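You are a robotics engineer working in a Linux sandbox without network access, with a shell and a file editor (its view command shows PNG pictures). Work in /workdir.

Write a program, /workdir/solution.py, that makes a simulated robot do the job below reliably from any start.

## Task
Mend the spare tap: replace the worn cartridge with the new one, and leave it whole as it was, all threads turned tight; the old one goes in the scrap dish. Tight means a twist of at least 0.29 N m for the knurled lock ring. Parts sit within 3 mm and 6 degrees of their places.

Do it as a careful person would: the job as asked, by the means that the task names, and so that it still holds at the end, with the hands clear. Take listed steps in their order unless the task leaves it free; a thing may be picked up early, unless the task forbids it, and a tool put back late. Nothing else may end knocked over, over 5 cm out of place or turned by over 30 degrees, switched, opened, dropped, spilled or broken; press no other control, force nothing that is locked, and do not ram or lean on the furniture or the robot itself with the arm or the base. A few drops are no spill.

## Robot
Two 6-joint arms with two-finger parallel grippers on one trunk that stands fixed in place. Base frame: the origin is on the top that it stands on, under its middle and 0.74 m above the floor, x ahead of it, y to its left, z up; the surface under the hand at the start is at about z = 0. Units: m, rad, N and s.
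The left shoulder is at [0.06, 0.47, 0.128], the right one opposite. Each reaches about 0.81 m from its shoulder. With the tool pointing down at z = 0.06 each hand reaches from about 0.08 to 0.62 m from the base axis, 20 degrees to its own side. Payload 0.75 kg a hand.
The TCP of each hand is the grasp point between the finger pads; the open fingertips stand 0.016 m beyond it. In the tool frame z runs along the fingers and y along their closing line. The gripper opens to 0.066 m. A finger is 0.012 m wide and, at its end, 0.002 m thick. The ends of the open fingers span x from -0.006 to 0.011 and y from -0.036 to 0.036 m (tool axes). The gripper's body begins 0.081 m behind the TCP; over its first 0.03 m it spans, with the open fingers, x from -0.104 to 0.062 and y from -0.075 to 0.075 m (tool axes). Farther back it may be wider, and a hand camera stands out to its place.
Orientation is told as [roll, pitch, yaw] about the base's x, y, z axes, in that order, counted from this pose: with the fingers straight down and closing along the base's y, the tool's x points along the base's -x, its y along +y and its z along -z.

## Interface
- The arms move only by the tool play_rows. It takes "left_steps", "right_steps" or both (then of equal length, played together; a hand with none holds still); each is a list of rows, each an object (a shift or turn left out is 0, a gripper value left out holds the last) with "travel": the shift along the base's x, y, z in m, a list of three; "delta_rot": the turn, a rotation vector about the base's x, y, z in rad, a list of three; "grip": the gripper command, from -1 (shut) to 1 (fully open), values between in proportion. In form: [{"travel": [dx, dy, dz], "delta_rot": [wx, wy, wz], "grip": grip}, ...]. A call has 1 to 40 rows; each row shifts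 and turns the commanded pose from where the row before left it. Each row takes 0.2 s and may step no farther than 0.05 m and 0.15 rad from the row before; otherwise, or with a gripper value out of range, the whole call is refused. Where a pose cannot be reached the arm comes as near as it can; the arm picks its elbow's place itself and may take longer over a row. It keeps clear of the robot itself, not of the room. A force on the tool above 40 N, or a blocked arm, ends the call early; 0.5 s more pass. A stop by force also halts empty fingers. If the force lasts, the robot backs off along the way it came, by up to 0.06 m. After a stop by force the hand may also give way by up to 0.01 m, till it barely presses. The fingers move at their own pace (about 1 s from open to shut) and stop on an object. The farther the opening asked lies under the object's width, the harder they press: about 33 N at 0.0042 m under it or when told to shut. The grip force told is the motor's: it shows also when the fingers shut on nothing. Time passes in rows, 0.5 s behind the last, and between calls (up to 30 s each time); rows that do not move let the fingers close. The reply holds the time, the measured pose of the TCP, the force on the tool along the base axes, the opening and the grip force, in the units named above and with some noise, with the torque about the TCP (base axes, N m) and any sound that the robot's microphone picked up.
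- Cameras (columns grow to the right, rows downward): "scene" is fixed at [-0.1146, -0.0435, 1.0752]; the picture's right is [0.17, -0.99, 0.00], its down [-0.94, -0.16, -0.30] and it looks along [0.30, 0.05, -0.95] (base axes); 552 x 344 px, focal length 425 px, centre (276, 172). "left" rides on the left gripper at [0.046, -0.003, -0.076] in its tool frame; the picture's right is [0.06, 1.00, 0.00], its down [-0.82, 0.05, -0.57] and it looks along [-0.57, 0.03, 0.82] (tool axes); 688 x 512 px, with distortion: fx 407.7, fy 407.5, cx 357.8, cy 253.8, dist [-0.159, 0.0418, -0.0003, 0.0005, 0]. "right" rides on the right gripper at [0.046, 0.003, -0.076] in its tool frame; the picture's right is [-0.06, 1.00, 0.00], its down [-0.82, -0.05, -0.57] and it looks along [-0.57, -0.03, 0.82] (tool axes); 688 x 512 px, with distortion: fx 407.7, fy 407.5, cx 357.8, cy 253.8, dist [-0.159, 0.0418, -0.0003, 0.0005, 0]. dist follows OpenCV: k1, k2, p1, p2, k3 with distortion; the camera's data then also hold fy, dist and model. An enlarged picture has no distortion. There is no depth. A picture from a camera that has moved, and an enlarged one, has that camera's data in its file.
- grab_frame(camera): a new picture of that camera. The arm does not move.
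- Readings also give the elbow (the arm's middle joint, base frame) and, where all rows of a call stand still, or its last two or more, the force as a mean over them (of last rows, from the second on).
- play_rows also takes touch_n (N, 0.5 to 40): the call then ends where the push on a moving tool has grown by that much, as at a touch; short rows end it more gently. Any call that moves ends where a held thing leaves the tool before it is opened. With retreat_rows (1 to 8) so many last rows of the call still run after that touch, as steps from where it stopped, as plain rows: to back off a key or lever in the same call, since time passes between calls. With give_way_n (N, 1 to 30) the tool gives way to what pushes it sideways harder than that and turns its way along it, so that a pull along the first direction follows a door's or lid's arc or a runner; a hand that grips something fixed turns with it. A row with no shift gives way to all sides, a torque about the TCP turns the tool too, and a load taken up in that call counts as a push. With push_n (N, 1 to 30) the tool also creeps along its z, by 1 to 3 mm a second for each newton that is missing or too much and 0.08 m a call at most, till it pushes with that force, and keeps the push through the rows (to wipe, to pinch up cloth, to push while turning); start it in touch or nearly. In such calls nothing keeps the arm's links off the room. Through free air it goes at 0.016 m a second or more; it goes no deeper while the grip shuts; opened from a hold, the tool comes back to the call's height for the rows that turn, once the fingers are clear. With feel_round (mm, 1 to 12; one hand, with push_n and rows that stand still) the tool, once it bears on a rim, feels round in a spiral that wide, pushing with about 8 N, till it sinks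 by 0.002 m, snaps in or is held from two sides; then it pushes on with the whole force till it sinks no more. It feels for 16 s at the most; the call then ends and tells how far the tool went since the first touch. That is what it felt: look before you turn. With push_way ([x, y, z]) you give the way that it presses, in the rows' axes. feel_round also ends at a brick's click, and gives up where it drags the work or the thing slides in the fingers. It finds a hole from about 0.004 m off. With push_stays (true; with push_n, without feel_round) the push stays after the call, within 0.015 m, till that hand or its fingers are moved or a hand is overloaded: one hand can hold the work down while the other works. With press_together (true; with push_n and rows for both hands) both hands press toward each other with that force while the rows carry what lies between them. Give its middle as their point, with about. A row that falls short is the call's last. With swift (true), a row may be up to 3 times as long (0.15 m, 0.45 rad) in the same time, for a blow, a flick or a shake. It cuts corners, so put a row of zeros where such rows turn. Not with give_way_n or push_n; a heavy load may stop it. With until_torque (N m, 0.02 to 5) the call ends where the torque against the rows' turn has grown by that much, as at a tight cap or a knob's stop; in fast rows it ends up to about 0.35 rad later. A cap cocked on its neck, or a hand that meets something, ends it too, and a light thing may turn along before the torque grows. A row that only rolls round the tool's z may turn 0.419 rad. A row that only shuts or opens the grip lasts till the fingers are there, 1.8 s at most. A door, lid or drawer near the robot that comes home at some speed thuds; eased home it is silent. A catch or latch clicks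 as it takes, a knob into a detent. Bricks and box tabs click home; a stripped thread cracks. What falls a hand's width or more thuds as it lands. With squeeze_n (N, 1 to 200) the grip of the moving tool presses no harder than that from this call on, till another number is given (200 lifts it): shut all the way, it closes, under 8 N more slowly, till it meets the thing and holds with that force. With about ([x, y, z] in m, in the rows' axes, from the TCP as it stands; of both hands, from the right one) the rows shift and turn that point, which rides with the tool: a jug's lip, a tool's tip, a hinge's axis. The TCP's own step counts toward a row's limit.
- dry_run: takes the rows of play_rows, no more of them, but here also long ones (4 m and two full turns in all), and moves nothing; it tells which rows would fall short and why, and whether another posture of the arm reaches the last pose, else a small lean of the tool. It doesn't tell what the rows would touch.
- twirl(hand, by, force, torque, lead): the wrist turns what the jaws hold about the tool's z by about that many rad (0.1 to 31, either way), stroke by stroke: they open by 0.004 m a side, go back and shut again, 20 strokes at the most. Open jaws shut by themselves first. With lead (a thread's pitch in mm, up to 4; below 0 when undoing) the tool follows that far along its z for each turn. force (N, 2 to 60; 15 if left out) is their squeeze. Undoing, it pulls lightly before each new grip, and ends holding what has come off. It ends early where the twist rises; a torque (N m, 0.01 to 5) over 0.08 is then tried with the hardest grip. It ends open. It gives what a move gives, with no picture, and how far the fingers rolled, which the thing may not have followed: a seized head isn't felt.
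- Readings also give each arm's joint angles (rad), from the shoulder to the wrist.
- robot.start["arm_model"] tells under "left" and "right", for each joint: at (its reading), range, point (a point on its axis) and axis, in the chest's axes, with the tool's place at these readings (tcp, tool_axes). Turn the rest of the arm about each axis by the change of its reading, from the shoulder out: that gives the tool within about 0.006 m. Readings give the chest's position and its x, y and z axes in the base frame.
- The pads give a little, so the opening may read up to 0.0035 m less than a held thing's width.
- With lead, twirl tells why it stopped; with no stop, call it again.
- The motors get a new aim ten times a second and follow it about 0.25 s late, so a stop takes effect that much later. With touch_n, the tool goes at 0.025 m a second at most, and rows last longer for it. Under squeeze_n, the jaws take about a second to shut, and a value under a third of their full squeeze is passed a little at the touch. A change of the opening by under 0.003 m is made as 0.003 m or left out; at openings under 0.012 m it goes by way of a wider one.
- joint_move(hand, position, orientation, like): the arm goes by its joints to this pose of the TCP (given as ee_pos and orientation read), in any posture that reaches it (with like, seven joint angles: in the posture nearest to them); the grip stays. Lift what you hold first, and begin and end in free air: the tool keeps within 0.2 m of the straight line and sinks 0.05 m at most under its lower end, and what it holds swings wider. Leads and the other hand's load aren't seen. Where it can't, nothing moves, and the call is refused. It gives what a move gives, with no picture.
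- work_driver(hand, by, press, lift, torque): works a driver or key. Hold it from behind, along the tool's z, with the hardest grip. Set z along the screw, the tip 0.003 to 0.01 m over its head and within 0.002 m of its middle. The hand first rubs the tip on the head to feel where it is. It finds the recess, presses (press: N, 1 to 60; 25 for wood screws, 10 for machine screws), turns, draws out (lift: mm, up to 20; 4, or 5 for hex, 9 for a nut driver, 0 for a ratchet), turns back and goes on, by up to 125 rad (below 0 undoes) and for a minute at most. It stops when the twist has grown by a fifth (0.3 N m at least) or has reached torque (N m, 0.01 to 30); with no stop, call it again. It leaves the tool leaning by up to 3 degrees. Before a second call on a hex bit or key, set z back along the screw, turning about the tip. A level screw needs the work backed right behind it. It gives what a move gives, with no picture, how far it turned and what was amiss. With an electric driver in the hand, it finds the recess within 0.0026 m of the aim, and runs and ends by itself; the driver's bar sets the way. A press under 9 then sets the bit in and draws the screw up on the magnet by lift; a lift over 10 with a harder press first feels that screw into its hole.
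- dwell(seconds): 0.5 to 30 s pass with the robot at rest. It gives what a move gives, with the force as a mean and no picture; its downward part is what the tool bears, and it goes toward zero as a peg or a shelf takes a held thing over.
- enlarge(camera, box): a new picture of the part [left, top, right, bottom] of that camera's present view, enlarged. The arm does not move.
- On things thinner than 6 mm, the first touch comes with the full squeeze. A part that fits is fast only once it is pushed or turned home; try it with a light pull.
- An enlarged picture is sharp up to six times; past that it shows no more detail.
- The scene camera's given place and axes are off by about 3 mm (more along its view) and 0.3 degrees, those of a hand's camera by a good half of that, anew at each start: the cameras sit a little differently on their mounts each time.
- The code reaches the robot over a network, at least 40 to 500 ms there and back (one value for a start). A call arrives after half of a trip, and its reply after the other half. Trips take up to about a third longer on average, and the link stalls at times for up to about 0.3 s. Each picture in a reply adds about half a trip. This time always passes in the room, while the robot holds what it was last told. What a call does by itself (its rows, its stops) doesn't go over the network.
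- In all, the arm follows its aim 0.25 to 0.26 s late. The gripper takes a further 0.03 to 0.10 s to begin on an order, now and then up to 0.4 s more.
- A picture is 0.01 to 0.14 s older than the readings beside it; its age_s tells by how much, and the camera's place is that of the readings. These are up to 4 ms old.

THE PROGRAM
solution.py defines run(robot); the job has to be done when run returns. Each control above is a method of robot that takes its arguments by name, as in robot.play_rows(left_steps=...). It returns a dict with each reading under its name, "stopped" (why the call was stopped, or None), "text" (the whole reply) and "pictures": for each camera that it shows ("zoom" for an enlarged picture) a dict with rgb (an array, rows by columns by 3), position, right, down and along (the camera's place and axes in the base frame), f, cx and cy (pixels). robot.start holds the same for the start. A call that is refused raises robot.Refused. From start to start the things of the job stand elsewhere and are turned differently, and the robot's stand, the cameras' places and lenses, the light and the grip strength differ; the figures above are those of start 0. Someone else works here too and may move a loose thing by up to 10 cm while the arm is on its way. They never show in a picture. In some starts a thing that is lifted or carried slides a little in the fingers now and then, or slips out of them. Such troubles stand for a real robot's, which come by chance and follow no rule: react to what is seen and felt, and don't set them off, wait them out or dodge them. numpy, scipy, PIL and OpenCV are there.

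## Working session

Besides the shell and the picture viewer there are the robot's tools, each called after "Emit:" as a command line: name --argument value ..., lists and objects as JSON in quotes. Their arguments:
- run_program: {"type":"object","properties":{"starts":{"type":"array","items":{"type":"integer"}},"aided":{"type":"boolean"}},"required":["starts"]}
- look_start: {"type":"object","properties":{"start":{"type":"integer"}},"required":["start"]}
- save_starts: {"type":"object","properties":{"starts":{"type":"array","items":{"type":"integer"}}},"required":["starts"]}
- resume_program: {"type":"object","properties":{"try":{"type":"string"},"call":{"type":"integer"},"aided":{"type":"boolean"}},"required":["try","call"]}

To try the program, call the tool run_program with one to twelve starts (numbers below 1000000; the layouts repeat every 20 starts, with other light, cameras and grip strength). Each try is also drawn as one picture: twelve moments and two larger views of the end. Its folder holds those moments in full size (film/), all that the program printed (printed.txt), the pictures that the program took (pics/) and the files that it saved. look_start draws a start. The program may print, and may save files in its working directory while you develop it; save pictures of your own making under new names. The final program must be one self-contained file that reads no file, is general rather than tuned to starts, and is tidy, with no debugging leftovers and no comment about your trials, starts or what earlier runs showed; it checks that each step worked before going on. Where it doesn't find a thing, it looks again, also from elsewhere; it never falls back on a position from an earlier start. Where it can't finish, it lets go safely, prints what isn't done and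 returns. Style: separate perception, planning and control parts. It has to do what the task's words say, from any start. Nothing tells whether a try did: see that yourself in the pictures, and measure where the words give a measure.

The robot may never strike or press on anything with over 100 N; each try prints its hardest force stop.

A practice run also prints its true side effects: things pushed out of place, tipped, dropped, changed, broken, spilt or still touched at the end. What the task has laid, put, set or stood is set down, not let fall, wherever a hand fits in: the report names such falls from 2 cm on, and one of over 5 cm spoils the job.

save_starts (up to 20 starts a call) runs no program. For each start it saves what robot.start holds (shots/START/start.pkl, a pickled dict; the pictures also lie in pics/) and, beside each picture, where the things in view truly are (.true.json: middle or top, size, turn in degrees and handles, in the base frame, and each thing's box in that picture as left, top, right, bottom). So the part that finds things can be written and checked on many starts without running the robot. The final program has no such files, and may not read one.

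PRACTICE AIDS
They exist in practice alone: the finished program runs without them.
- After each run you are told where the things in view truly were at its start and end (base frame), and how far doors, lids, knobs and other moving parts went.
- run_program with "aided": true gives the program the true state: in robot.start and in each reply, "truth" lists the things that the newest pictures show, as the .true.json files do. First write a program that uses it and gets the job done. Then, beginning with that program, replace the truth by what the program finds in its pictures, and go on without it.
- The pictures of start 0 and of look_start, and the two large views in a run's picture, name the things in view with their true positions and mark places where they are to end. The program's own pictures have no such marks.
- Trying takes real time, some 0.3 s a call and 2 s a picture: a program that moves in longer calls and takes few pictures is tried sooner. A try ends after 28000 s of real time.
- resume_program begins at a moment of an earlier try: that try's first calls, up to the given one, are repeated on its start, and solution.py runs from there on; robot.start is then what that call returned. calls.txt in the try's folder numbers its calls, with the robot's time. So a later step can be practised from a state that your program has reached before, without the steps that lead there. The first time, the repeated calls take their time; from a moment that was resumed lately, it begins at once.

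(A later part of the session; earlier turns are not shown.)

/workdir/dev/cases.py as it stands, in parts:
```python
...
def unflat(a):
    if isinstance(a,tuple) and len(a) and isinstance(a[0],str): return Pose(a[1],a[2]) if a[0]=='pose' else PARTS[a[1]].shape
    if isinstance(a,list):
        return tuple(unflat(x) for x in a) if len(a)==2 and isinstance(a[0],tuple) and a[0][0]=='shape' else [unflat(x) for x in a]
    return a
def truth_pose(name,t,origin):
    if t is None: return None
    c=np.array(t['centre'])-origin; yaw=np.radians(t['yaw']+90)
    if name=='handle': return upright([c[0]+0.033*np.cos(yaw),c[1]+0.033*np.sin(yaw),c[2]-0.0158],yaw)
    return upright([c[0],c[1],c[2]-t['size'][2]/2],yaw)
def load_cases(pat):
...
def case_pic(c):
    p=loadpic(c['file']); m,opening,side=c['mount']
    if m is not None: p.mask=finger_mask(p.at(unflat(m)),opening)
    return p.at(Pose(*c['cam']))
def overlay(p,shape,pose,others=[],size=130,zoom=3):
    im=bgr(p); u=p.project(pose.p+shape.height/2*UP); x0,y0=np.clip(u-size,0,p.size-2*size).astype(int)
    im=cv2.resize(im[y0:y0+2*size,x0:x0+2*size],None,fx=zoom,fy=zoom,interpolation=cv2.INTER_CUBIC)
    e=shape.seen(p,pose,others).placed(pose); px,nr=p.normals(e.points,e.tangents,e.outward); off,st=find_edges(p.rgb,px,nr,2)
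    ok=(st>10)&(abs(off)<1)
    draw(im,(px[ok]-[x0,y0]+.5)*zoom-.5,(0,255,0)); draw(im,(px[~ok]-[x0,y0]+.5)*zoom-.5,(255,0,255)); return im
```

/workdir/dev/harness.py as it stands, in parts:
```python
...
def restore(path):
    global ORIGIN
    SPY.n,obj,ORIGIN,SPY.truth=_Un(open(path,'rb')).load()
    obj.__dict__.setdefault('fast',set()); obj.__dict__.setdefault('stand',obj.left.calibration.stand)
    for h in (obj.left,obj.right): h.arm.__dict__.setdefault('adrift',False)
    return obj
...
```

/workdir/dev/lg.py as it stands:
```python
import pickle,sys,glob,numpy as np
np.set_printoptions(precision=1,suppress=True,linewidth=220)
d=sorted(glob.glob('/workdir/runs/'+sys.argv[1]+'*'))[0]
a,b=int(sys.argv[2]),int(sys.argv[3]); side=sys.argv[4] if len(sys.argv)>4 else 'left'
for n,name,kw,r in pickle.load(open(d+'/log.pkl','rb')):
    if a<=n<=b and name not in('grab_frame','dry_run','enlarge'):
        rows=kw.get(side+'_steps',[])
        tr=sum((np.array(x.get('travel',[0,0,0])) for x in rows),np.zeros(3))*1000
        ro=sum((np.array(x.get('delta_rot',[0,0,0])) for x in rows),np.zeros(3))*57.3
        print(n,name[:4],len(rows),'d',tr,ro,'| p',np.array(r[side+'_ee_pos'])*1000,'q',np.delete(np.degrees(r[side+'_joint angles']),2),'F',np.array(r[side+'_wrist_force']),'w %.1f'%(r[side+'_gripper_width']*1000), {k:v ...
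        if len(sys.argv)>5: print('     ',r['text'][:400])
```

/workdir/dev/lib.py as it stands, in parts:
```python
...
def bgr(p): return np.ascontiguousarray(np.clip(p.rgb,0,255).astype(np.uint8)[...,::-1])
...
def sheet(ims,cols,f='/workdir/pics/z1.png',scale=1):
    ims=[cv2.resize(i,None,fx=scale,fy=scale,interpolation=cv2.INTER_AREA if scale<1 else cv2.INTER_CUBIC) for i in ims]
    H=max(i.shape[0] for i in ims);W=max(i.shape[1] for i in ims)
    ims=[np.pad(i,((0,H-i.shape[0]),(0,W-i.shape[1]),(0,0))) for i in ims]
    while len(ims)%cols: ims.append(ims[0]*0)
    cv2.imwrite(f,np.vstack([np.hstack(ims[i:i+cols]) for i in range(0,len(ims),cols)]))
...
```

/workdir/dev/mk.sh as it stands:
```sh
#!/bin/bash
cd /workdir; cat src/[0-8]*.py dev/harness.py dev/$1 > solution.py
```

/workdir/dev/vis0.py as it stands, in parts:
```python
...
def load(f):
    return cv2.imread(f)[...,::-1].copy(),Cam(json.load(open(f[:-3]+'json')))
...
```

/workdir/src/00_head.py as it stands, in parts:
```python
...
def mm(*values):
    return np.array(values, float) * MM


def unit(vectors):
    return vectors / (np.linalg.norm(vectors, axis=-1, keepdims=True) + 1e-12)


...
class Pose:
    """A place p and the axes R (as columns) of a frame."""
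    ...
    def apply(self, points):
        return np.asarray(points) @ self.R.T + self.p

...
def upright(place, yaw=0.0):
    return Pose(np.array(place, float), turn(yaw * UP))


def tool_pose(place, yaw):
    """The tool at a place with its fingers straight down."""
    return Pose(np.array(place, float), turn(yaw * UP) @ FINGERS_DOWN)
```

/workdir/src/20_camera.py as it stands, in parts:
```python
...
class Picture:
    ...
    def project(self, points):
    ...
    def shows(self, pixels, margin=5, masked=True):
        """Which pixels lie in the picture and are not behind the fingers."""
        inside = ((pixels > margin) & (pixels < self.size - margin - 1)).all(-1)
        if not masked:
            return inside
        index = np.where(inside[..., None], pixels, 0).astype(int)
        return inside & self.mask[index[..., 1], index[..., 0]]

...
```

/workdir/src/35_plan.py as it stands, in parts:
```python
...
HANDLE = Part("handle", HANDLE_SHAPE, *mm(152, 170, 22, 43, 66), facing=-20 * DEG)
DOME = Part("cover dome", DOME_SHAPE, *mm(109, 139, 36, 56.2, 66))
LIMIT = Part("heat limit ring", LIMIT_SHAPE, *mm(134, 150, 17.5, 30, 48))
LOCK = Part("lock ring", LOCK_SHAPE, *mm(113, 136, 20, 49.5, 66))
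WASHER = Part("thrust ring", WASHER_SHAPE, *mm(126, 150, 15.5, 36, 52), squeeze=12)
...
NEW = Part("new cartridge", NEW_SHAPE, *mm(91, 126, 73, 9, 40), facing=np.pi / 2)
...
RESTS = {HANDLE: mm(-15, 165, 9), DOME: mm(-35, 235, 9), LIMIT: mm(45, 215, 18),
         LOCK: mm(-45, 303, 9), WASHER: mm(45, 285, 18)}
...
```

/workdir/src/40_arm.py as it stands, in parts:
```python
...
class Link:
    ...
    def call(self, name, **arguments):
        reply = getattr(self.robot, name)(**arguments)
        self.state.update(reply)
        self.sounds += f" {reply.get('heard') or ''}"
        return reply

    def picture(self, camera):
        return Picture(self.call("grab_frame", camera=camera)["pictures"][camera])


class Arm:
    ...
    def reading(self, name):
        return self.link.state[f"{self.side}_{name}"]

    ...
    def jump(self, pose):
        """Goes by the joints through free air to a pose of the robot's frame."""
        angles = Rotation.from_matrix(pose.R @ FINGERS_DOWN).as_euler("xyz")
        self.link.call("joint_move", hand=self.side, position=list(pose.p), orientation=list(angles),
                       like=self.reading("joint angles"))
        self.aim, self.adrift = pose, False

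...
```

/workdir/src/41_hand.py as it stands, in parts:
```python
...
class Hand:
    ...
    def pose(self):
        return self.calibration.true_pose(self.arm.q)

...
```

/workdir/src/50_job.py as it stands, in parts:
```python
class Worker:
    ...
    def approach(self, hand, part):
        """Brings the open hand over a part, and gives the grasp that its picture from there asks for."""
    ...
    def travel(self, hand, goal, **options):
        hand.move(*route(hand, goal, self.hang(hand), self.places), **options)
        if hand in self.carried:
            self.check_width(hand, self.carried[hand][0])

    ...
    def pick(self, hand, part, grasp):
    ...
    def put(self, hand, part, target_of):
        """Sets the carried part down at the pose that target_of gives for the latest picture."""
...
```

```bash
cd /workdir; for s in 9 11; do sed -n '/^== 6/,/^== 9/p' runs/032_start$s/notes.txt | grep -v 'threaded.*0.00' | cut -c1-150; done; tail -4 runs/032_start16/notes.txt | cut -c1-200; python dev/lg.py 032_start16 72 78 | cut -c1-200;  python dev/lg.py 032_start13 78 90 | cut -c1-200
```

```text
== 6 find the new cartridge and the dish (call 125, t 294)
  look 127 r at [  23 -328  189] 216 0.96 inn [ 2.6 -3.1  0. ] st [ 0.3  1.1 -0. ]
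    anywhere new cartridge 0.86 166 [  45.3 -183.2    8.1] err [ 0.3  1.8 -1.4] -89.7
    anywhere scrap dish 1.00 190 [ -55.9 -274.5    7.9] err [-0.9  0.5 -1.6] 0.1
  look 129 r at [   3 -220  211] 230 0.95 inn [2.1 0.6 0.2] st [ 0.3  0.8 -0.1]
== 7 put the worn cartridge in the scrap dish (call 129, t 303)
  look 131 r at [  1   2 191] 96 1.01 inn [0.  0.5 0.3] st [ 0.1  0.7 -0. ]
    near worn cartridge 0.70 126 [-0.3  0.7 91.3] err [-0.3  1.7  0.8] 0.5
    pull True x1 w 9.0 grip 26.9
  look 138 r at [ -55 -275  168] 84 1.00 inn [-0.2 -0.7 -0.7] st [ 0.1  0.8 -0. ]
    held worn cartridge 0.62 58 [ -54.3 -273.3   94.2] err [-0.3 -0.3  1.7] 0.4 slide [-0.1 -0.2 -0.9  0.1 -0.2 -0.2]
    near scrap dish 0.98 129 [ -55.3 -277.2    7.9] err [-0.3 -2.2 -1.6] 0.1
    lower True calls 140-143 miss [ 0.6  1.3  2.8  0.4 -0.2  0.1] F [0. 2. 8.]
  look 145 r at [ -53 -278  110] 114 1.00 inn [ 0.9  0.  -0.3] st [0.1 1.  0. ]
    near worn cartridge 0.82 145 [ -53.8 -275.7   12.4] err [-0.8  0.3 -1.1] -0.6
== 8 fit the new cartridge (call 145, t 339)
  look 147 r at [  45 -182  113] 45 1.00 inn [-0.1  0.6  0.8] st [0.  0.6 0. ]
    near new cartridge 0.80 144 [  45.3 -184.6    8.5] err [ 0.3  0.4 -1. ] 89.2
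  look 153 r at [ -1  -1 202] 68 1.00 inn [-0.6 -0.3 -0.2] st [0.  0.6 0. ]
    held new cartridge 0.74 70 [ -1.1  -0.5 125.9] err [-0.1  0.5 -3.6] 89.4 slide [-0.5  0.2  2.4 -0.   1.9  0.2]
    lower False calls 157-166 miss [ 0.4  0.7  3.7  0.6 -0.  -0.2] F [4. 8. 4.]
Trying again: the new cartridge does not go down.
  look 169 r at [  1  -1 204] 69 1.00 inn [ 0.3 -0.2 -0.2] st [ 0.   0.5 -0. ]
    held new cartridge 0.72 70 [  0.9   0.4 127.5] err [-0.1  1.4 -3. ] 89.5 slide [ 0.5  0.1  1.1 -0.   1.6 -0. ]
    lower True calls 171-178 miss [ 0.5  0.4  2.9  0.5 -0.1 -0.1] F [ 1.  3. -0.]
  look 181 r at [  0  -2 193] 94 1.00 inn [0.  0.3 0.1] st [0.  0.4 0. ]
    near new cartridge 0.47 85 [ 0.   1.4 91.5] err [ 0.   2.4 -4. ] -86.8
    anywhere new cartridge 0.36 68 [ 1.6 44.8 17.2] err [  1.6  45.8 -78.3] -47.9
    threaded new cartridge 0.68 122 [ 0.3 -1.8 97.5] err [ 0.3 -0.8  2. ] -88.4
    pull True x1 w 9.0 grip 26.8
  look 188 r at [  0   1 202] 68 1.00 inn [-0.1 -0.  -0. ] st [0.1 0.4 0. ]
    held new cartridge 0.73 69 [  0.4   3.4 124.2] err [-0.6  1.4 -2.3] -88.8 slide [-2.4  0.   4.9  0.1  1.6  0.4]
  look 190 r at [ -1  -4 203] 66 1.00 inn [-0.1 -0.1  0.1] st [0.1 0.3 0. ]
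    held new cartridge 0.76 72 [ -1.3  -0.9 124.5] err [-0.3  2.1 -4. ] -89.3 slide [-0.1 -0.   0.6 -0.   0.1  0. ]
    lower True calls 196-199 miss [-0.1  0.3  2.6  0.5 -0.1 -0.1] F [-1. -4. -2.]
  look 202 r at [  0  -3 188] 94 1.02 inn [ 0.1  0.1 -0.2] st [0.1 0.2 0. ]
    near new cartridge 0.48 88 [-0.4  1.4 91.3] err [-0.4  2.4 -4.2] -86.3
    anywhere new cartridge 0.28 53 [ 0.5 47.5 16.9] err [  0.5  48.5 -78.6] -63.7
    threaded new cartridge 0.67 128 [ 0.2 -1.6 97.2] err [ 0.2 -0.6  1.7] 2.7
  look 204 r at [  0  -2 197] 67 0.96 inn [-0.   0.5 -0.4] st [ 0.1  0.3 -0. ]
    near new cartridge 0.71 126 [ 0.1 -0.4 97.2] err [0.1 0.6 1.7] 0.1
    pull True x1 w 9.0 grip 26.7
  look 213 r at [ -1   0 202] 67 1.00 inn [-0.4 -0.1  0.6] st [ 0.   0.3 -0. ]
    held new cartridge 0.80 82 [ -1.5   0.7 122.1] err [-0.5  1.7 -3.4] 0.7 slide [-1.4 -0.2  5.3  0.1  1.3 -0.4]
    lower True calls 216-220 miss [-0.1  0.7  0.8  0.2  0.1  0. ] F [ 5. 15.  5.]
  look 223 r at [  0  -3 191] 94 1.02 inn [ 0.2 -0.   0.2] st [ 0.   0.3 -0. ]
    near new cartridge 0.67 119 [-0.1  0.  91.4] err [-0.1  1.   0.9] 0.3
== 9 take the right hand away (call 223, t 509)
== 6 find the new cartridge and the dish (call 115, t 264)
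  look 117 r at [  32 -322  191] 196 0.96 inn [9.9 2.5 0.6] st [0.6 0.4 0. ]
    anywhere new cartridge 0.88 168 [  45.7 -183.4    7.3] err [ 0.7  1.6 -2.2] -89.1
    anywhere scrap dish 1.00 175 [ -55.3 -274.7    7.5] err [-0.3  0.3 -2. ] 0.2
  look 119 r at [  -6 -220  212] 231 0.96 inn [-3.9 -0.8  1.3] st [ 0.3  0.6 -0. ]
== 7 put the worn cartridge in the scrap dish (call 119, t 272)
  look 121 r at [  1   1 190] 91 0.98 inn [-0.5  1.  -0. ] st [ 0.1  0.5 -0. ]
    near worn cartridge 0.76 139 [ 0.1 -0.2 91.2] err [0.1 0.8 0.7] 0.1
    pull True x1 w 8.8 grip 32.6
  look 129 r at [ -54 -275  163] 80 1.00 inn [ 0.2 -0.6 -0.2] st [ 0.2  0.5 -0. ]
    held worn cartridge 0.70 65 [ -53.7 -274.7   90.7] err [0.3 0.3 0.2] 0.7 slide [-0.3 -0.6 -0.2  0.   0.1 -0.5]
    near scrap dish 0.87 107 [ -55.3 -276.1    7.8] err [-0.3 -1.1 -1.7] -0.2
    lower True calls 130-134 miss [ 0.1  0.8  2.2  0.4 -0.2  0.1] F [ 0. -0.  6.]
  look 136 r at [ -56 -277  112] 116 1.00 inn [-0.2 -0.7 -0.3] st [0.1 0.6 0. ]
    near worn cartridge 0.88 159 [ -55.  -275.7   12.3] err [ 0.   0.3 -1.2] -0.4
== 8 fit the new cartridge (call 136, t 310)
  look 138 r at [  46 -182  113] 40 1.00 inn [0.2 1.1 0.3] st [0.1 0.4 0. ]
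    near new cartridge 0.84 153 [  45.5 -184.7    7.9] err [ 0.5  0.3 -1.6] 89.5
  look 144 r at [  0  -1 205] 59 0.92 inn [ 0.1  0.1 -0. ] st [-0.   0.4  0. ]
    held new cartridge 0.75 69 [ -0.1   0.4 129. ] err [-0.1  1.4 -2.5] -89.5 slide [-0.2  0.2  1.8 -0.3  1.7 -0.6]
    lower False calls 147-156 miss [-0.4 -0.1  3.5  0.5 -0.1 -0.2] F [ 1.  2. -1.]
Trying again: the new cartridge does not go down.
  look 159 r at [  0  -3 206] 59 0.92 inn [-0.1 -0.1 -0. ] st [-0.   0.4  0. ]
    held new cartridge 0.77 70 [  0.4  -0.3 130.3] err [ 0.4  1.7 -3.2] -89.9 slide [-0.2 -0.2  1.  -0.1  0.8 -0.3]
    lower False calls 163-172 miss [-0.1  0.   3.2  0.3  0.  -0.1] F [-2. -4. -3.]
Trying again: the new cartridge does not go down.
  look 175 r at [  0  -3 205] 60 0.92 inn [ 0.1  0.  -0. ] st [-0.   0.4  0. ]
    held new cartridge 0.76 69 [  0.4   0.1 129.5] err [ 0.4  2.1 -3. ] -89.6 slide [-0.3 -0.1  0.6 -0.   0.3 -0.4]
    lower True calls 177-181 miss [-0.2  0.2  2.8  0.5 -0.2 -0.1] F [0. 1. 0.]
  look 184 r at [  0  -4 192] 91 0.98 inn [-0.   0.1  0.1] st [-0.   0.2  0. ]
    near new cartridge 0.51 98 [-0.2  1.5 92.1] err [-0.2  2.5 -3.4] -0.7
  look 186 r at [  0   2 192] 50 0.96 inn [ 0.5  0.5 -0.2] st [0.4 0.2 0. ]
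    near new cartridge 0.54 98 [ 2.  -0.2 92.6] err [ 2.   0.8 -2.9] 0.7
Trying again: the new cartridge is not in the fingers.
  look 193 r at [  3  -2 225] 153 0.97 inn [-0.2  0.   0.2] st [0.  0.3 0. ]
    anywhere new cartridge 0.36 72 [-0.2 31.1 18. ] err [ -0.2  32.1 -77.5] 45.6
    threaded new cartridge 0.72 140 [-0.1 -1.1 97.8] err [-0.1 -0.1  2.3] -0.2
  look 195 r at [  0  -2 197] 54 0.96 inn [-0.  -0.2 -0.4] st [ 0.4  0.3 -0. ]
    near new cartridge 0.78 139 [ 0.5 -0.3 97.5] err [0.5 0.7 2. ] 0.0
    pull True x1 w 8.8 grip 32.7
  ! 199 stopped in row 5 (right hand): the held thing left the tool; the commanded pose is now the measured one
Trying again: the right hand was stopped on its way.
  look 203 r at [  2   0 224] 149 0.97 inn [0.1 0.  0.4] st [ 0.   0.3 -0. ]
    anywhere new cartridge 0.37 74 [ 1.4 30.2 17.2] err [  1.4  31.2 -78.3] -51.9
    threaded new cartridge 0.79 155 [ 0.  -0.2 96.8] err [0.  0.8 1.3] -0.5
  look 205 r at [  0   0 196] 53 0.93 inn [ 0.   0.1 -0.2] st [0.5 0.3 0. ]
    near new cartridge 0.74 134 [ 0.8 -0.2 96.8] err [0.8 0.8 1.3] 0.3
    pull True x1 w 8.8 grip 33.5
  look 212 r at [  3  -1 202] 61 0.94 inn [0.9 0.  0.1] st [-0.   0.2 -0. ]
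    held new cartridge 0.79 76 [  3.3  -0.1 124.2] err [ 0.3  0.9 -3.3] 0.6 slide [-0.5 -0.7  4.3  0.1  1.8 -0.3]
  look 214 r at [  1  -3 207] 59 0.94 inn [-0.6 -0.1  0. ] st [ 0.1  0.2 -0. ]
    held new cartridge 0.72 68 [  1.1   0.1 129.5] err [ 0.1  2.1 -2. ] 0.2 truetilt 2 slide [ 0.1  0.  -1.1  0.2 -0.6 -0.1]
    lower True calls 216-220 miss [ 0.3  0.7  0.3  0.3 -0.1 -0.1] F [ 1.  3. -1.]
  look 223 r at [  0  -3 193] 93 0.99 inn [-0.1  0.2  0.1] st [ 0.   0.2 -0. ]
    near new cartridge 0.80 144 [-0.   0.3 91.4] err [-0.   1.3  0.9] -0.2
== 9 take the right hand away (call 223, t 506)
  File "solution.py", line 1161, in move
    raise Failure(f"the {self.arm.side} arm cannot reach a pose")
<run_path>.Failure: the left arm cannot reach a pose

72 play 2 d [0.1 0.4 0. ] [-0.   0.   0.7] | p [175.8 -17.1 139.7] q [ 76.5  29.8  63.9   0.3  86.1 -67.5] F [  2.9 -12.6   5.2] w 48.8 {}
73 play 10 d [0. 0. 0.] [ -0.2   8.  224.9] | p [175.5 -17.5 140.5] q [ 76.5  29.8  63.8   0.4  86.1 156.9] F [ 2.3 -8.7  4. ] w 48.8 {}
74 play 6 d [-0.2 -0.6  4.7] [-0.2 -0.1 -0.7] | p [175.7 -17.5 141.9] q [ 76.5  29.7  63.6   0.4  86.3 156.9] F [  3.1 -11.    1.1] w 48.6 {}
75 play 12 d [ 0.2 -0.1 -2.6] [   0.5   -8.9 -224.8] | p [176.4 -18.1 143.3] q [ 76.5  29.7  63.4   0.2  86.4 -67.6] F [  3.5 -10.3   3.3] w 65.8 {}
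76 play 6 d [ 0.1 -0.3 -0.8] [0.8 0.3 1.4] | p [175.7 -17.7 142.8] q [ 76.5  30.3  62.5   0.4  87.6 -66.6] F [-1.7  7.7 -3.9] w 65.8 {}
77 play 2 d [-0.1  0.2  1. ] [-0.1 -0.   0. ] | p [175.2 -17.8 142.8] q [ 76.6  30.3  62.5   0.4  87.6 -66.6] F [-0.1 -3.9  1.2] w 49.9 {}
78 play 10 d [0. 0. 0.] [  0.4   6.2 224.9] | p [143.9 -27.4 143.9] q [ 79.3  30.2  62.4   2.9  86.7 105.2] F [-5.1  4.7 -0.6] w 0.0 {'stopped': 'stopped in row 10 (left hand): the held thing left the
78 play 2 d [ 0.4  0.3 -0.9] [0.1 0.  0.1] | p [221.7  27.5 136.4] q [ 69.7  23.4  75.    0.4  81.5 -76.2] F [-0.8  2.2 -1. ] w 49.0 {}
79 play 10 d [0. 0. 0.] [ -0.6   8.6 224.9] | p [220.4  26.1 137.3] q [ 69.8  23.2  75.1   0.7  81.1 147.9] F [ 2.9 -9.3  3.8] w 49.0 {}
80 play 6 d [-0.7 -0.7  4.8] [-0.4 -0.  -0.8] | p [220.7  26.1 138.8] q [ 69.8  23.2  74.9   0.7  81.3 147.9] F [ 1.5 -2.8 -2.5] w 49.0 {}
81 play 12 d [ 0.2 -0.1 -2.6] [   0.7  -10.2 -224.8] | p [221.   26.7 139.9] q [ 69.8  23.1  74.7   0.6  81.6 -76.3] F [-2.   5.7 -3.4] w 66.0 {}
82 play 2 d [0.3 0.7 1. ] [0.1 0.  0.8] | p [220.7  27.1 140.3] q [ 69.8  23.1  74.7   0.6  81.9 -76.4] F [ 1.7 -4.   0.4] w 49.8 {}
83 play 10 d [0. 0. 0.] [ -0.7   9.6 224.8] | p [221.1  26.4 140.3] q [ 69.7  23.   74.9   0.8  81.3 147.9] F [ 3.1 -7.7  2.9] w 49.6 {}
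84 play 6 d [ 0.1 -0.1  4.4] [-0.3  0.  -0.7] | p [221.2  26.6 142. ] q [ 69.7  22.9  74.6   0.8  81.6 148. ] F [-0.1  1.2 -2.3] w 49.6 {}
85 play 12 d [ 0.1 -0.  -2.3] [   0.6  -10.7 -224.7] | p [221.5  27.5 142.2] q [ 69.7  22.9  74.6   0.5  81.9 -76.1] F [-3.3  7.  -5.1] w 65.7 {}
86 play 6 d [-0.6 -0.2 -2.9] [0.3 0.  0.6] | p [220.2  26.4 139.2] q [ 70.   23.2  74.7   0.4  81.6 -76.3] F [-2.6  6.9 -3.7] w 65.7 {}
87 play 2 d [-0.2 -0.1  0.1] [ 0.  -0.1 -0.1] | p [220.5  26.6 139.5] q [ 70.   23.2  74.7   0.2  81.7 -76.2] F [ 2.8 -3.9  0.7] w 49.5 {}
88 play 10 d [0. 0. 0.] [ -1.1   9.2 224.8] | p [220.8  26.9 139.3] q [ 69.8  23.2  74.8   0.6  81.6 147.8] F [ 4.  -8.   6.4] w 49.3 {}
89 play 6 d [0.6 0.8 4. ] [ 0.1  0.  -0.7] | p [220.8  27.6 140.2] q [ 69.8  23.1  74.8   0.5  81.7 147.8] F [ 2.1 -4.2 -1.7] w 49.3 {}
90 play 12 d [ 0.1  0.5 -3.1] [   1.    -8.9 -224.8] | p [220.9  28.7 139.4] q [ 69.8  23.   75.    0.3  81.9 -76.3] F [-2.7  7.2 -5. ] w 66.0 {}
```

```bash
cd /workdir; python - <<'E'
import pickle
L=pickle.load(open('runs/032_start16/log.pkl','rb'))
for n,name,kw,r in L[-2:]:
    print(n,name,str(kw)[:300]); print({k:v for k,v in r.items() if k not in('text','truth','pictures') and 'right' not in k})
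print([ (t['name'],t['centre'],t.get('yaw'),t.get('tilt')) for t in L[-1][3]['truth'] if 'ring' in t['name'] or 'stand' in t['name']])
E
ls runs/032_start16/film; tail -5 runs/032_start16/calls.txt | cut -c1-200; cat runs/032_start16/printed.txt
```

```text
77 play_rows {'left_steps': [{'travel': [np.float64(-0.00013001811491755721), np.float64(0.00015639787326238164), np.float64(0.0009916576755725215)], 'delta_rot': [np.float64(-0.0021548187631627463), np.float64(-0.00013926910742773183), np.float64(0.0008661612096080432)]}, {'grip': -1.0}], 'squeeze_n': 200}
{'stopped': None, 't': 187.5, 'left_ee_pos': [0.1752, -0.0178, 0.1428], 'left_orientation': [-0.009, -0.005, -2.498], 'left_wrist_force': [-0.1, -3.9, 1.2], 'left_ft_torque': [0.3, 0.15, 0.0], 'left_gripper_width': 0.0499, 'left_finger_force': 33.0, 'left_joint angles': [1.337, 0.529, 0.0, 1.091, 0.007, 1.529, -1.162], 'left_elbow': [0.107, 0.273, 0.357], "left joints allow a turn about the tool's z of": [1.745, -4.189], 'chest position': [0.0, -0.0, 0.128], 'chest axes': [[1.0, 0.0, 0.0], [0.0, 1.0, 0.0], [0.0, 0.0, 1.0]]}
78 play_rows {'left_steps': [{'delta_rot': [np.float64(0.0007355440655016852), np.float64(0.010790974343127578), np.float64(0.3925501020452062)]}, {'delta_rot': [np.float64(0.0007355440655016852), np.float64(0.010790974343127578), np.float64(0.3925501020452062)]}, {'delta_rot': [np.float64(0.0007355440655016852)
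{'stopped': 'stopped in row 10 (left hand): the held thing left the tool; the commanded pose is now the measured one', 't': 190.2, 'left_ee_pos': [0.1439, -0.0274, 0.1439], 'left_orientation': [0.002, 0.051, 0.456], 'left_wrist_force': [-5.1, 4.7, -0.6], 'left_ft_torque': [-0.24, -0.03, 0.03], 'left_gripper_width': 0.0, 'left_finger_force': 22.9, 'left_joint angles': [1.384, 0.527, 0.0, 1.089, 0.051, 1.513, 1.836], 'left_elbow': [0.098, 0.271, 0.3571], "left joints allow a turn about the tool's z of": [0.0, -0.698], 'chest position': [0.0, -0.0, 0.128], 'chest axes': [[1.0, 0.0, 0.0], [0.0, 1.0, 0.0], [0.0, 0.0, 1.0]], 'stopped in row 10 (left hand)': 'the held thing left the tool; the commanded pose is now the measured one'}
[('knurled lock ring', [0.169, -0.013, 0.129], -45.0, 0), ('tap stand', [0.175, -0.04, 0.065], -92.0, 0)]
00_0s.png
01_14s.png
02_30s.png
03_44s.png
04_58s.png
05_76s.png
06_87s.png
07_111s.png
08_130s.png
09_148s.png
10_178s.png
11_190s.png
74 180.0 s play_rows
75 183.4 s play_rows
76 185.4 s play_rows
77 187.5 s play_rows
78 190.2 s play_rows
```

View /workdir/runs/032_start16/film.png

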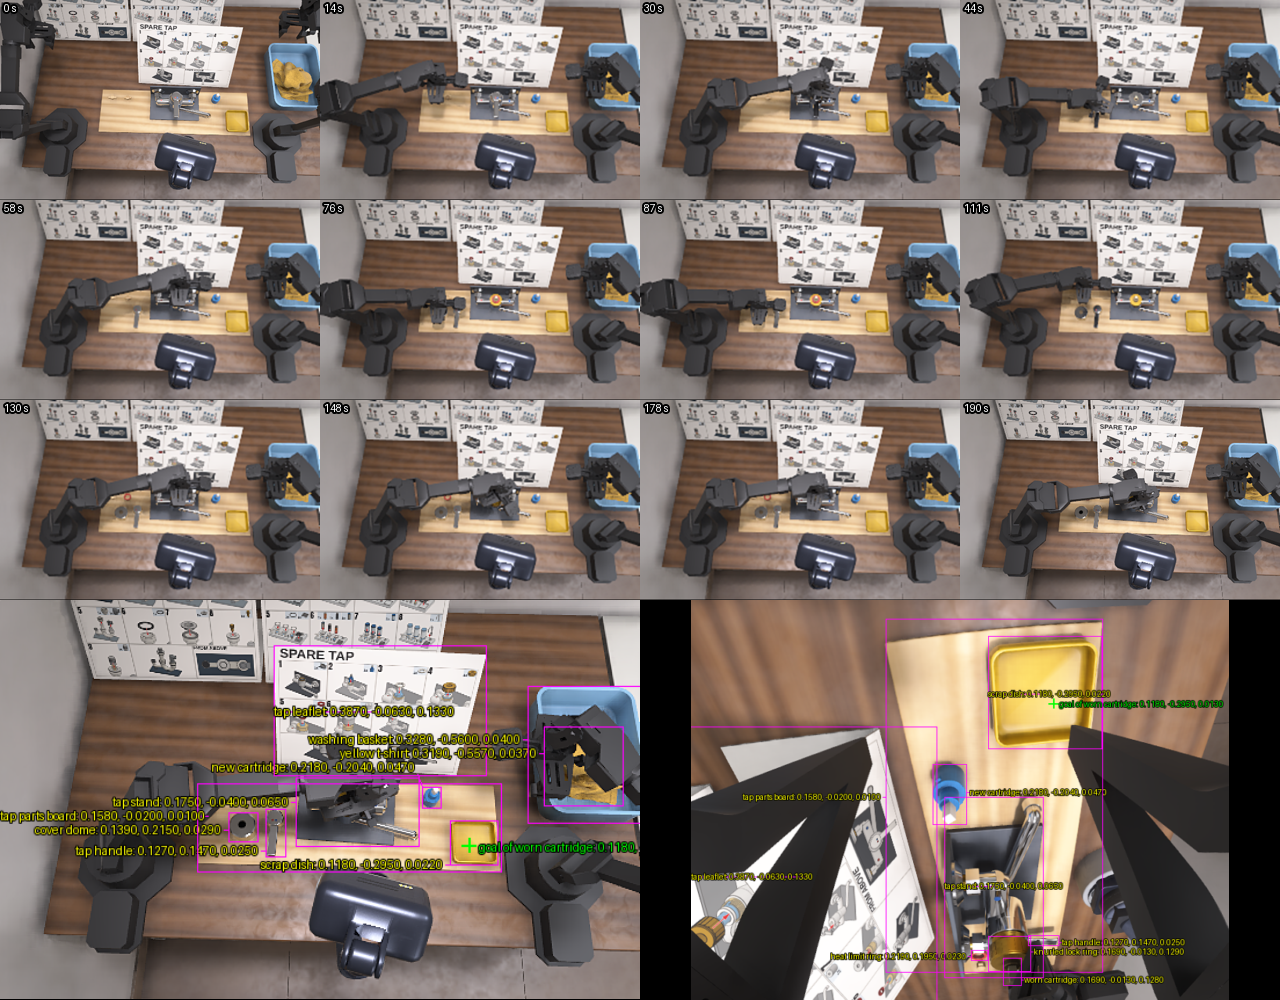

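```bash
cd /workdir; cat > dev/c4.py <<'E'
exec(open('/workdir/dev/cases.py').read())
ims=[]
for c in load_cases('032'):
    if c['part']=='new cartridge' and c['kind']=='find_near' and c['found'][1][2]<0.02 and c['run'][9:] in('9','11','8','12'):
        p=case_pic(c); t=truth_pose(c['part'],c['truth'],c['origin']); f=unflat(c['found']); print(c['run'],round(c['share'],2))
        ims.append(overlay(p,NEW.shape,upright(f.p,t.yaw),[],size=110,zoom=2)[:,:440])
k=0
for c in load_cases('032_start1'):
    if c['run']=='032_start1' and c['part']=='handle' and c['n']>266 and c['truth'] and c['kind']=='find_anywhere':
        if k==0: print(c['truth'])
        p=case_pic(c); u=p.project(np.array(c['truth']['centre'])-c['origin']); print(c['n'],u)
        if p.shows(u,30,False) and k<4:
            x0,y0=np.clip(u-110,0,p.size-220).astype(int); ims.append(cv2.resize(bgr(p)[y0:y0+220,x0:x0+220],None,fx=2,fy=2,interpolation=cv2.INTER_CUBIC)); k+=1
sheet(ims,4,scale=0.8)
s=pickle.load(open('shots/0/start.pkl','rb')); print(np.degrees(s['arm_model']['left']['range']).round())
E
python dev/c4.py
```

```text
032_start11 0.84
032_start12 0.88
032_start8 0.84
032_start9 0.8
{'name': 'tap handle', 'centre': [0.204, 0.24, 0.027], 'size': [0.044, 0.111, 0.031], 'yaw': 160.0, 'tilt': 90, 'foot_top_z': [-0.003, 0.056]}
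270 [352.71 -55.16]
{'name': 'tap handle', 'centre': [0.204, 0.24, 0.027], 'size': [0.044, 0.111, 0.031], 'yaw': 160.0, 'tilt': 90, 'foot_top_z': [-0.003, 0.056]}
272 [291.37 245.92]
274 [ 318.89 -150.98]
276 [444.22 141.06]
278 [292.88 244.35]
280 [ 316.68 -151.35]
282 [446.05 139.06]
284 [292.89 245.39]
286 [329.3  86.2]
288 [180.95 331.58]
290 [ 43.84 248.57]
292 [331.52 230.09]
294 [285.57  79.69]
296 [308.13  59.6 ]
298 [292.8  243.12]
300 [328.88  89.58]
302 [180.17 330.28]
304 [ 337.96 -120.26]
[[-175.  175.]
 [-104.   70.]
 [   0.    0.]
 [   2.  178.]
 [-175.  175.]
 [-105.  126.]
 [-175.  175.]]
```

View /workdir/pics/z1.png

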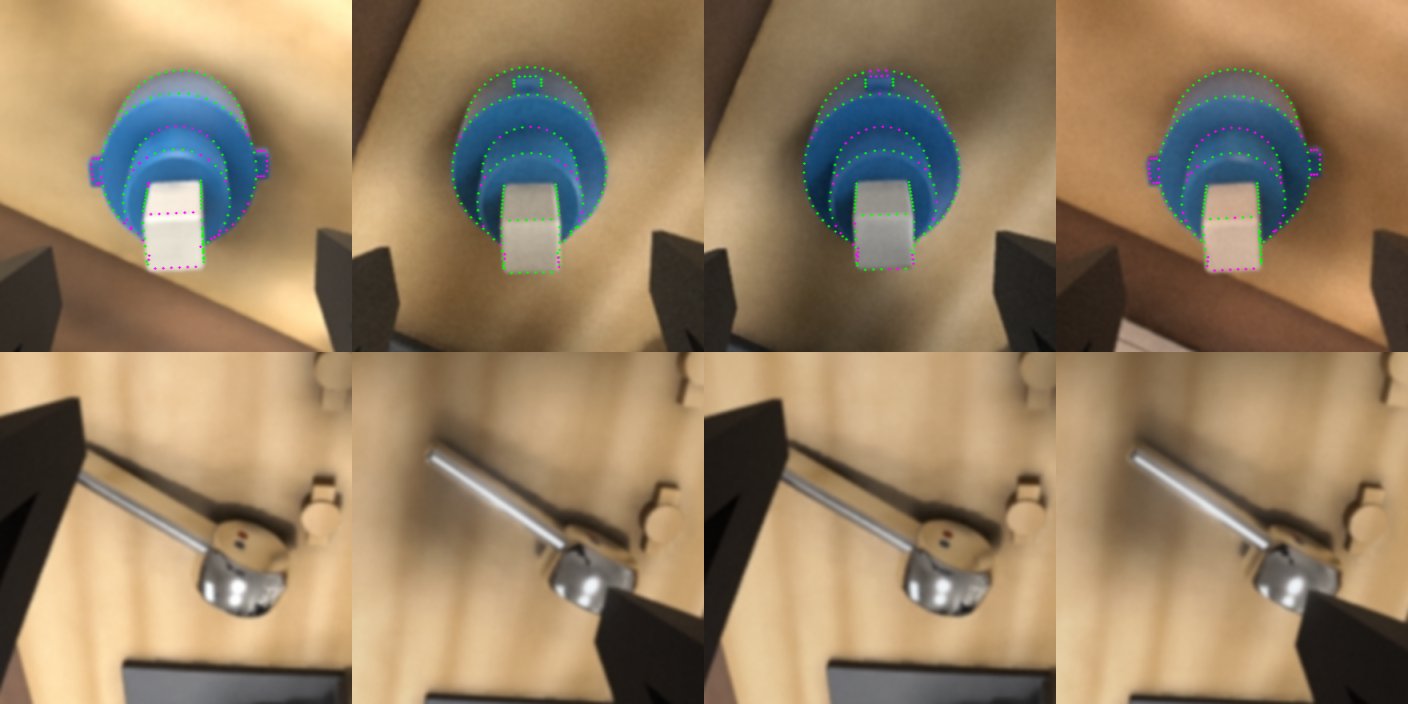

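```bash
cd /workdir; cat > dev/show.py <<'E'
def axes(z,y):
    z=unit(np.array(z,float)); y=np.array(y,float); y=unit(y-(y@z)*z); return np.array([np.cross(y,z),y,z]).T
def main(robot):
    job=restore('/workdir/runs/032_start8/cp_6.pkl'); h=job.left; link=job.link
    sc=link.picture('scene')
    def zoom(p,half):
        u=sc.project(p); link.call('enlarge',camera='scene',box=[int(u[0]-half),int(u[1]-half*0.75),int(u[0]+half),int(u[1]+half*0.75)])
    for part in (HANDLE,DOME,LIMIT,LOCK,WASHER):
        job.pick(h,part,job.approach(h,part))
        job.travel(h,tool_pose(mm(0,200,260),h.facing)); back=h.arm.aim; like=h.arm.reading('joint angles')
        for z,y in (((-0.3,-0.7,0.65),(1,0,0)),((0.45,-0.85,0.1),(-0.55,-0.3,0.8)),((0.45,-0.85,0.1),(-0.7,-0.45,-0.55))):
            try: h.arm.jump(Pose(np.array([0.27,0.12,0.52]),axes(z,-np.array(y) if y[2]>=0 else np.array(y))))
            except Exception as e: print('refused',e); continue
            print(part,SPY.n,np.degrees(h.arm.q),h.arm.reading('elbow'))
            zoom(h.arm.pose.p,55 if part is HANDLE else 40)
            if part is WASHER: zoom(h.arm.pose.apply([0,0,-0.1]),130)
        link.state['left_joint angles']=like; h.arm.jump(back)
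        rest=upright(RESTS[part]); job.put(h,part,lambda p: rest)
E
dev/mk.sh show.py; grep '^== 6' runs/032_start8/notes.txt
```

```text
== 6 find the new cartridge and the dish (call 100, t 225)
```

Emit:
resume_program --try "032_start8" --call 100 --aided true

```text
start 8: the program ran to its end; ended at 405 s after 88 calls; force stops 0; side effects: mx thrust is still touched; picture: runs/033_start8/film.png
truly, at the start (base frame, m): new cartridge middle [0.268, -0.155, 0.047], turned -60.0 degrees; cover dome middle [0.223, 0.03, 0.129], turned -90.0 degrees; tap handle middle [0.19, 0.03, 0.168], turned -90.0 degrees; scrap dish inside top [0.168, -0.245, 0.013], turned -90.0 degrees; tap stand middle [0.231, 0.003, 0.065], turned -90.0 degrees; tap leaflet middle [0.45, -0.019, 0.133], turned -88.0 degrees; tap parts board middle [0.208, 0.03, 0.01], turned -90.0 degrees; scrap dish middle [0.168, -0.245, 0.022], turned -90.0 degrees; yellow t-shirt middle [0.369, -0.507, 0.037], its own corners (two of the hem, then the upper outer ends) [[0.373, -0.586, 0.006], [0.365, -0.514, 0.006], [0.467, -0.458, 0.006], [0.292, -0.562, 0.006]], the middle of its top edge [0.392, -0.423, 0.01], 21% lying open; filter leaflet middle [0.667, 0.03, 0.133], turned -90.0 degrees; washing basket middle [0.378, -0.51, 0.04], turned 0.0 degrees
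truly, at the end (base frame, m): new cartridge middle [0.268, -0.155, 0.047], turned -60.0 degrees; thrust ring middle [0.286, 0.104, 0.502], turned 30.0 degrees; heat limit ring middle [0.268, 0.243, 0.023], turned -90.0 degrees; knurled lock ring middle [0.179, 0.333, 0.02], turned 148.0 degrees; cover dome middle [0.189, 0.262, 0.029], turned -90.0 degrees; tap handle middle [0.175, 0.195, 0.025], turned -91.0 degrees; worn cartridge middle [0.224, 0.029, 0.128], turned -90.0 degrees; scrap dish inside top [0.168, -0.245, 0.013], turned -90.0 degrees; scrap dish middle [0.168, -0.245, 0.022], turned -90.0 degrees; yellow t-shirt middle [0.369, -0.507, 0.037], its own corners (two of the hem, then the upper outer ends) [[0.373, -0.586, 0.006], [0.365, -0.514, 0.006], [0.467, -0.458, 0.006], [0.292, -0.562, 0.006]], the middle of its top edge [0.392, -0.423, 0.01], 21% lying open; washing basket middle [0.378, -0.51, 0.04], turned 0.0 degrees; tap stand middle [0.231, 0.002, 0.065], turned -90.0 degrees; tap leaflet middle [0.45, -0.019, 0.133], turned -88.0 degrees; tap parts board middle [0.208, 0.03, 0.01], turned -90.0 degrees
```

```bash
cd /workdir; wc -l src/*.py dev/*.py; ls runs | tail -20; cat runs/033_start8/notes.txt | tail -30; ls runs/033_start8/pics
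```

```text
   101 src/00_head.py
    27 src/10_model.py
   201 src/20_camera.py
   204 src/21_bench.py
   182 src/22_shape.py
    35 src/23_parts.py
    83 src/30_calib.py
   102 src/35_plan.py
   172 src/40_arm.py
    94 src/41_hand.py
   358 src/50_job.py
     2 dev/_res.py
    17 dev/an1.py
    27 dev/an2.py
    21 dev/an3.py
    18 dev/b1.py
    14 dev/b2.py
    80 dev/ba.py
    44 dev/ba2.py
    36 dev/ba3.py
    47 dev/ba4.py
    34 dev/base0.py
     9 dev/c1.py
    13 dev/c2.py
     7 dev/c3.py
    15 dev/c4.py
    31 dev/cases.py
    47 dev/dims.py
    26 dev/e1.py
    66 dev/e10.py
    74 dev/e11.py
    55 dev/e12.py
    16 dev/e13.py
    23 dev/e14.py
    26 dev/e15.py
    14 dev/e16.py
    12 dev/e17.py
    22 dev/e18.py
    30 dev/e2.py
    40 dev/e3.py
    15 dev/e4.py
    32 dev/e5.py
    38 dev/e6.py
    47 dev/e7.py
    55 dev/e8.py
    64 dev/e9.py
     2 dev/ed.py
    36 dev/ex.py
    58 dev/fing.py
     2 dev/full.py
    11 dev/full2.py
   127 dev/harness.py
    25 dev/kin.py
    11 dev/lg.py
    38 dev/lib.py
    12 dev/prof.py
    33 dev/rp.py
    18 dev/show.py
    30 dev/sm.py
    12 dev/t1.py
    15 dev/t2.py
     6 dev/t3.py
    15 dev/t4.py
    16 dev/t5.py
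    14 dev/t6.py
     7 dev/t7.py
     7 dev/t8.py
    11 dev/top.py
    28 dev/tri.py
    36 dev/ts.py
     6 dev/v.py
     5 dev/v2.py
    48 dev/vis0.py
  3305 total
029_start3
031_start1
031_start2
031_start4
031_start5
031_start6
031_start7
032_start1
032_start10
032_start11
032_start12
032_start13
032_start15
032_start16
032_start17
032_start18
032_start19
032_start8
032_start9
033_start8
lock ring 162 [ 56.1 -24.8 102.6  33.4  11.1  19.3] [0.0201, 0.5301, 0.4249]
lock ring 164 [ 56.  -25.1 102.6  36.1  10.9 110.8] [0.019, 0.531, 0.425]
  look 168 l at [-45 303  78] 97 0.95 inn [-0.   0.   0.1] st [ 0.  -1.9  0. ]
    held lock ring 0.91 101 [-45.4 302.4  58. ] err [-0.4 -0.6  0.5] (yaw -122) slide [-0.8  0.1 -0.2  0.1 -0.4 -0. ]
    lower True calls 169-172 miss [ 0.7 -0.8  1.3 -0.   0.  -0.1] F [-2. -2.  4.]
  look 175 l at [ 47 286  74] 80 0.99 inn [ 0.2  0.4 -0.3] st [ 0.1 -2.3  0. ]
    near thrust ring 0.67 82 [ 45.2 284.4  18.4] err [ 0.2  0.4 -0.1] (yaw -1)
refused it found no way there; nothing moved
thrust ring 181 [ 56.2 -25.  102.5  32.4  11.   20.4] [0.02, 0.5301, 0.4249]
Traceback (most recent call last):
  File "solution.py", line 1684, in run
    try: main(SPY)
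         ~~~~^^^^^
  File "solution.py", line 1702, in main
    if part is WASHER: zoom(h.arm.pose.apply([0,0,-0.1]),130)
                       ~~~~^^^^^^^^^^^^^^^^^^^^^^^^^^^^^^^^^^
  File "solution.py", line 1693, in zoom
    u=sc.project(p); link.call('enlarge',camera='scene',box=[int(u[0]-half),int(u[1]-half*0.75),int(u[0]+half),int(u[1]+half*0.75)])
                     ~~~~~~~~~^^^^^^^^^^^^^^^^^^^^^^^^^^^^^^^^^^^^^^^^^^^^^^^^^^^^^^^^^^^^^^^^^^^^^^^^^^^^^^^^^^^^^^^^^^^^^^^^^^^^^^
  File "solution.py", line 984, in call
    reply = getattr(self.robot, name)(**arguments)
  File "solution.py", line 1579, in g
    r=f(**kw); s.n+=1; s.t=r.get('t',s.t)
Refused: -131 is not a number from 0 to 552

129_left.json
129_left.png
130_scene.json
130_scene.png
132_left.json
132_left.png
140_zoom.json
140_zoom.png
142_zoom.json
142_zoom.png
146_left.json
146_left.png
154_left.json
154_left.png
162_zoom.json
162_zoom.png
164_zoom.json
164_zoom.png
167_left.json
167_left.png
175_left.json
175_left.png
183_zoom.json
183_zoom.png
185_zoom.json
185_zoom.png
189_left.json
189_left.png
196_left.json
196_left.png
204_zoom.json
204_zoom.png
206_zoom.json
206_zoom.png
210_left.json
210_left.png
217_left.json
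217_left.png
226_zoom.json
226_zoom.png
```

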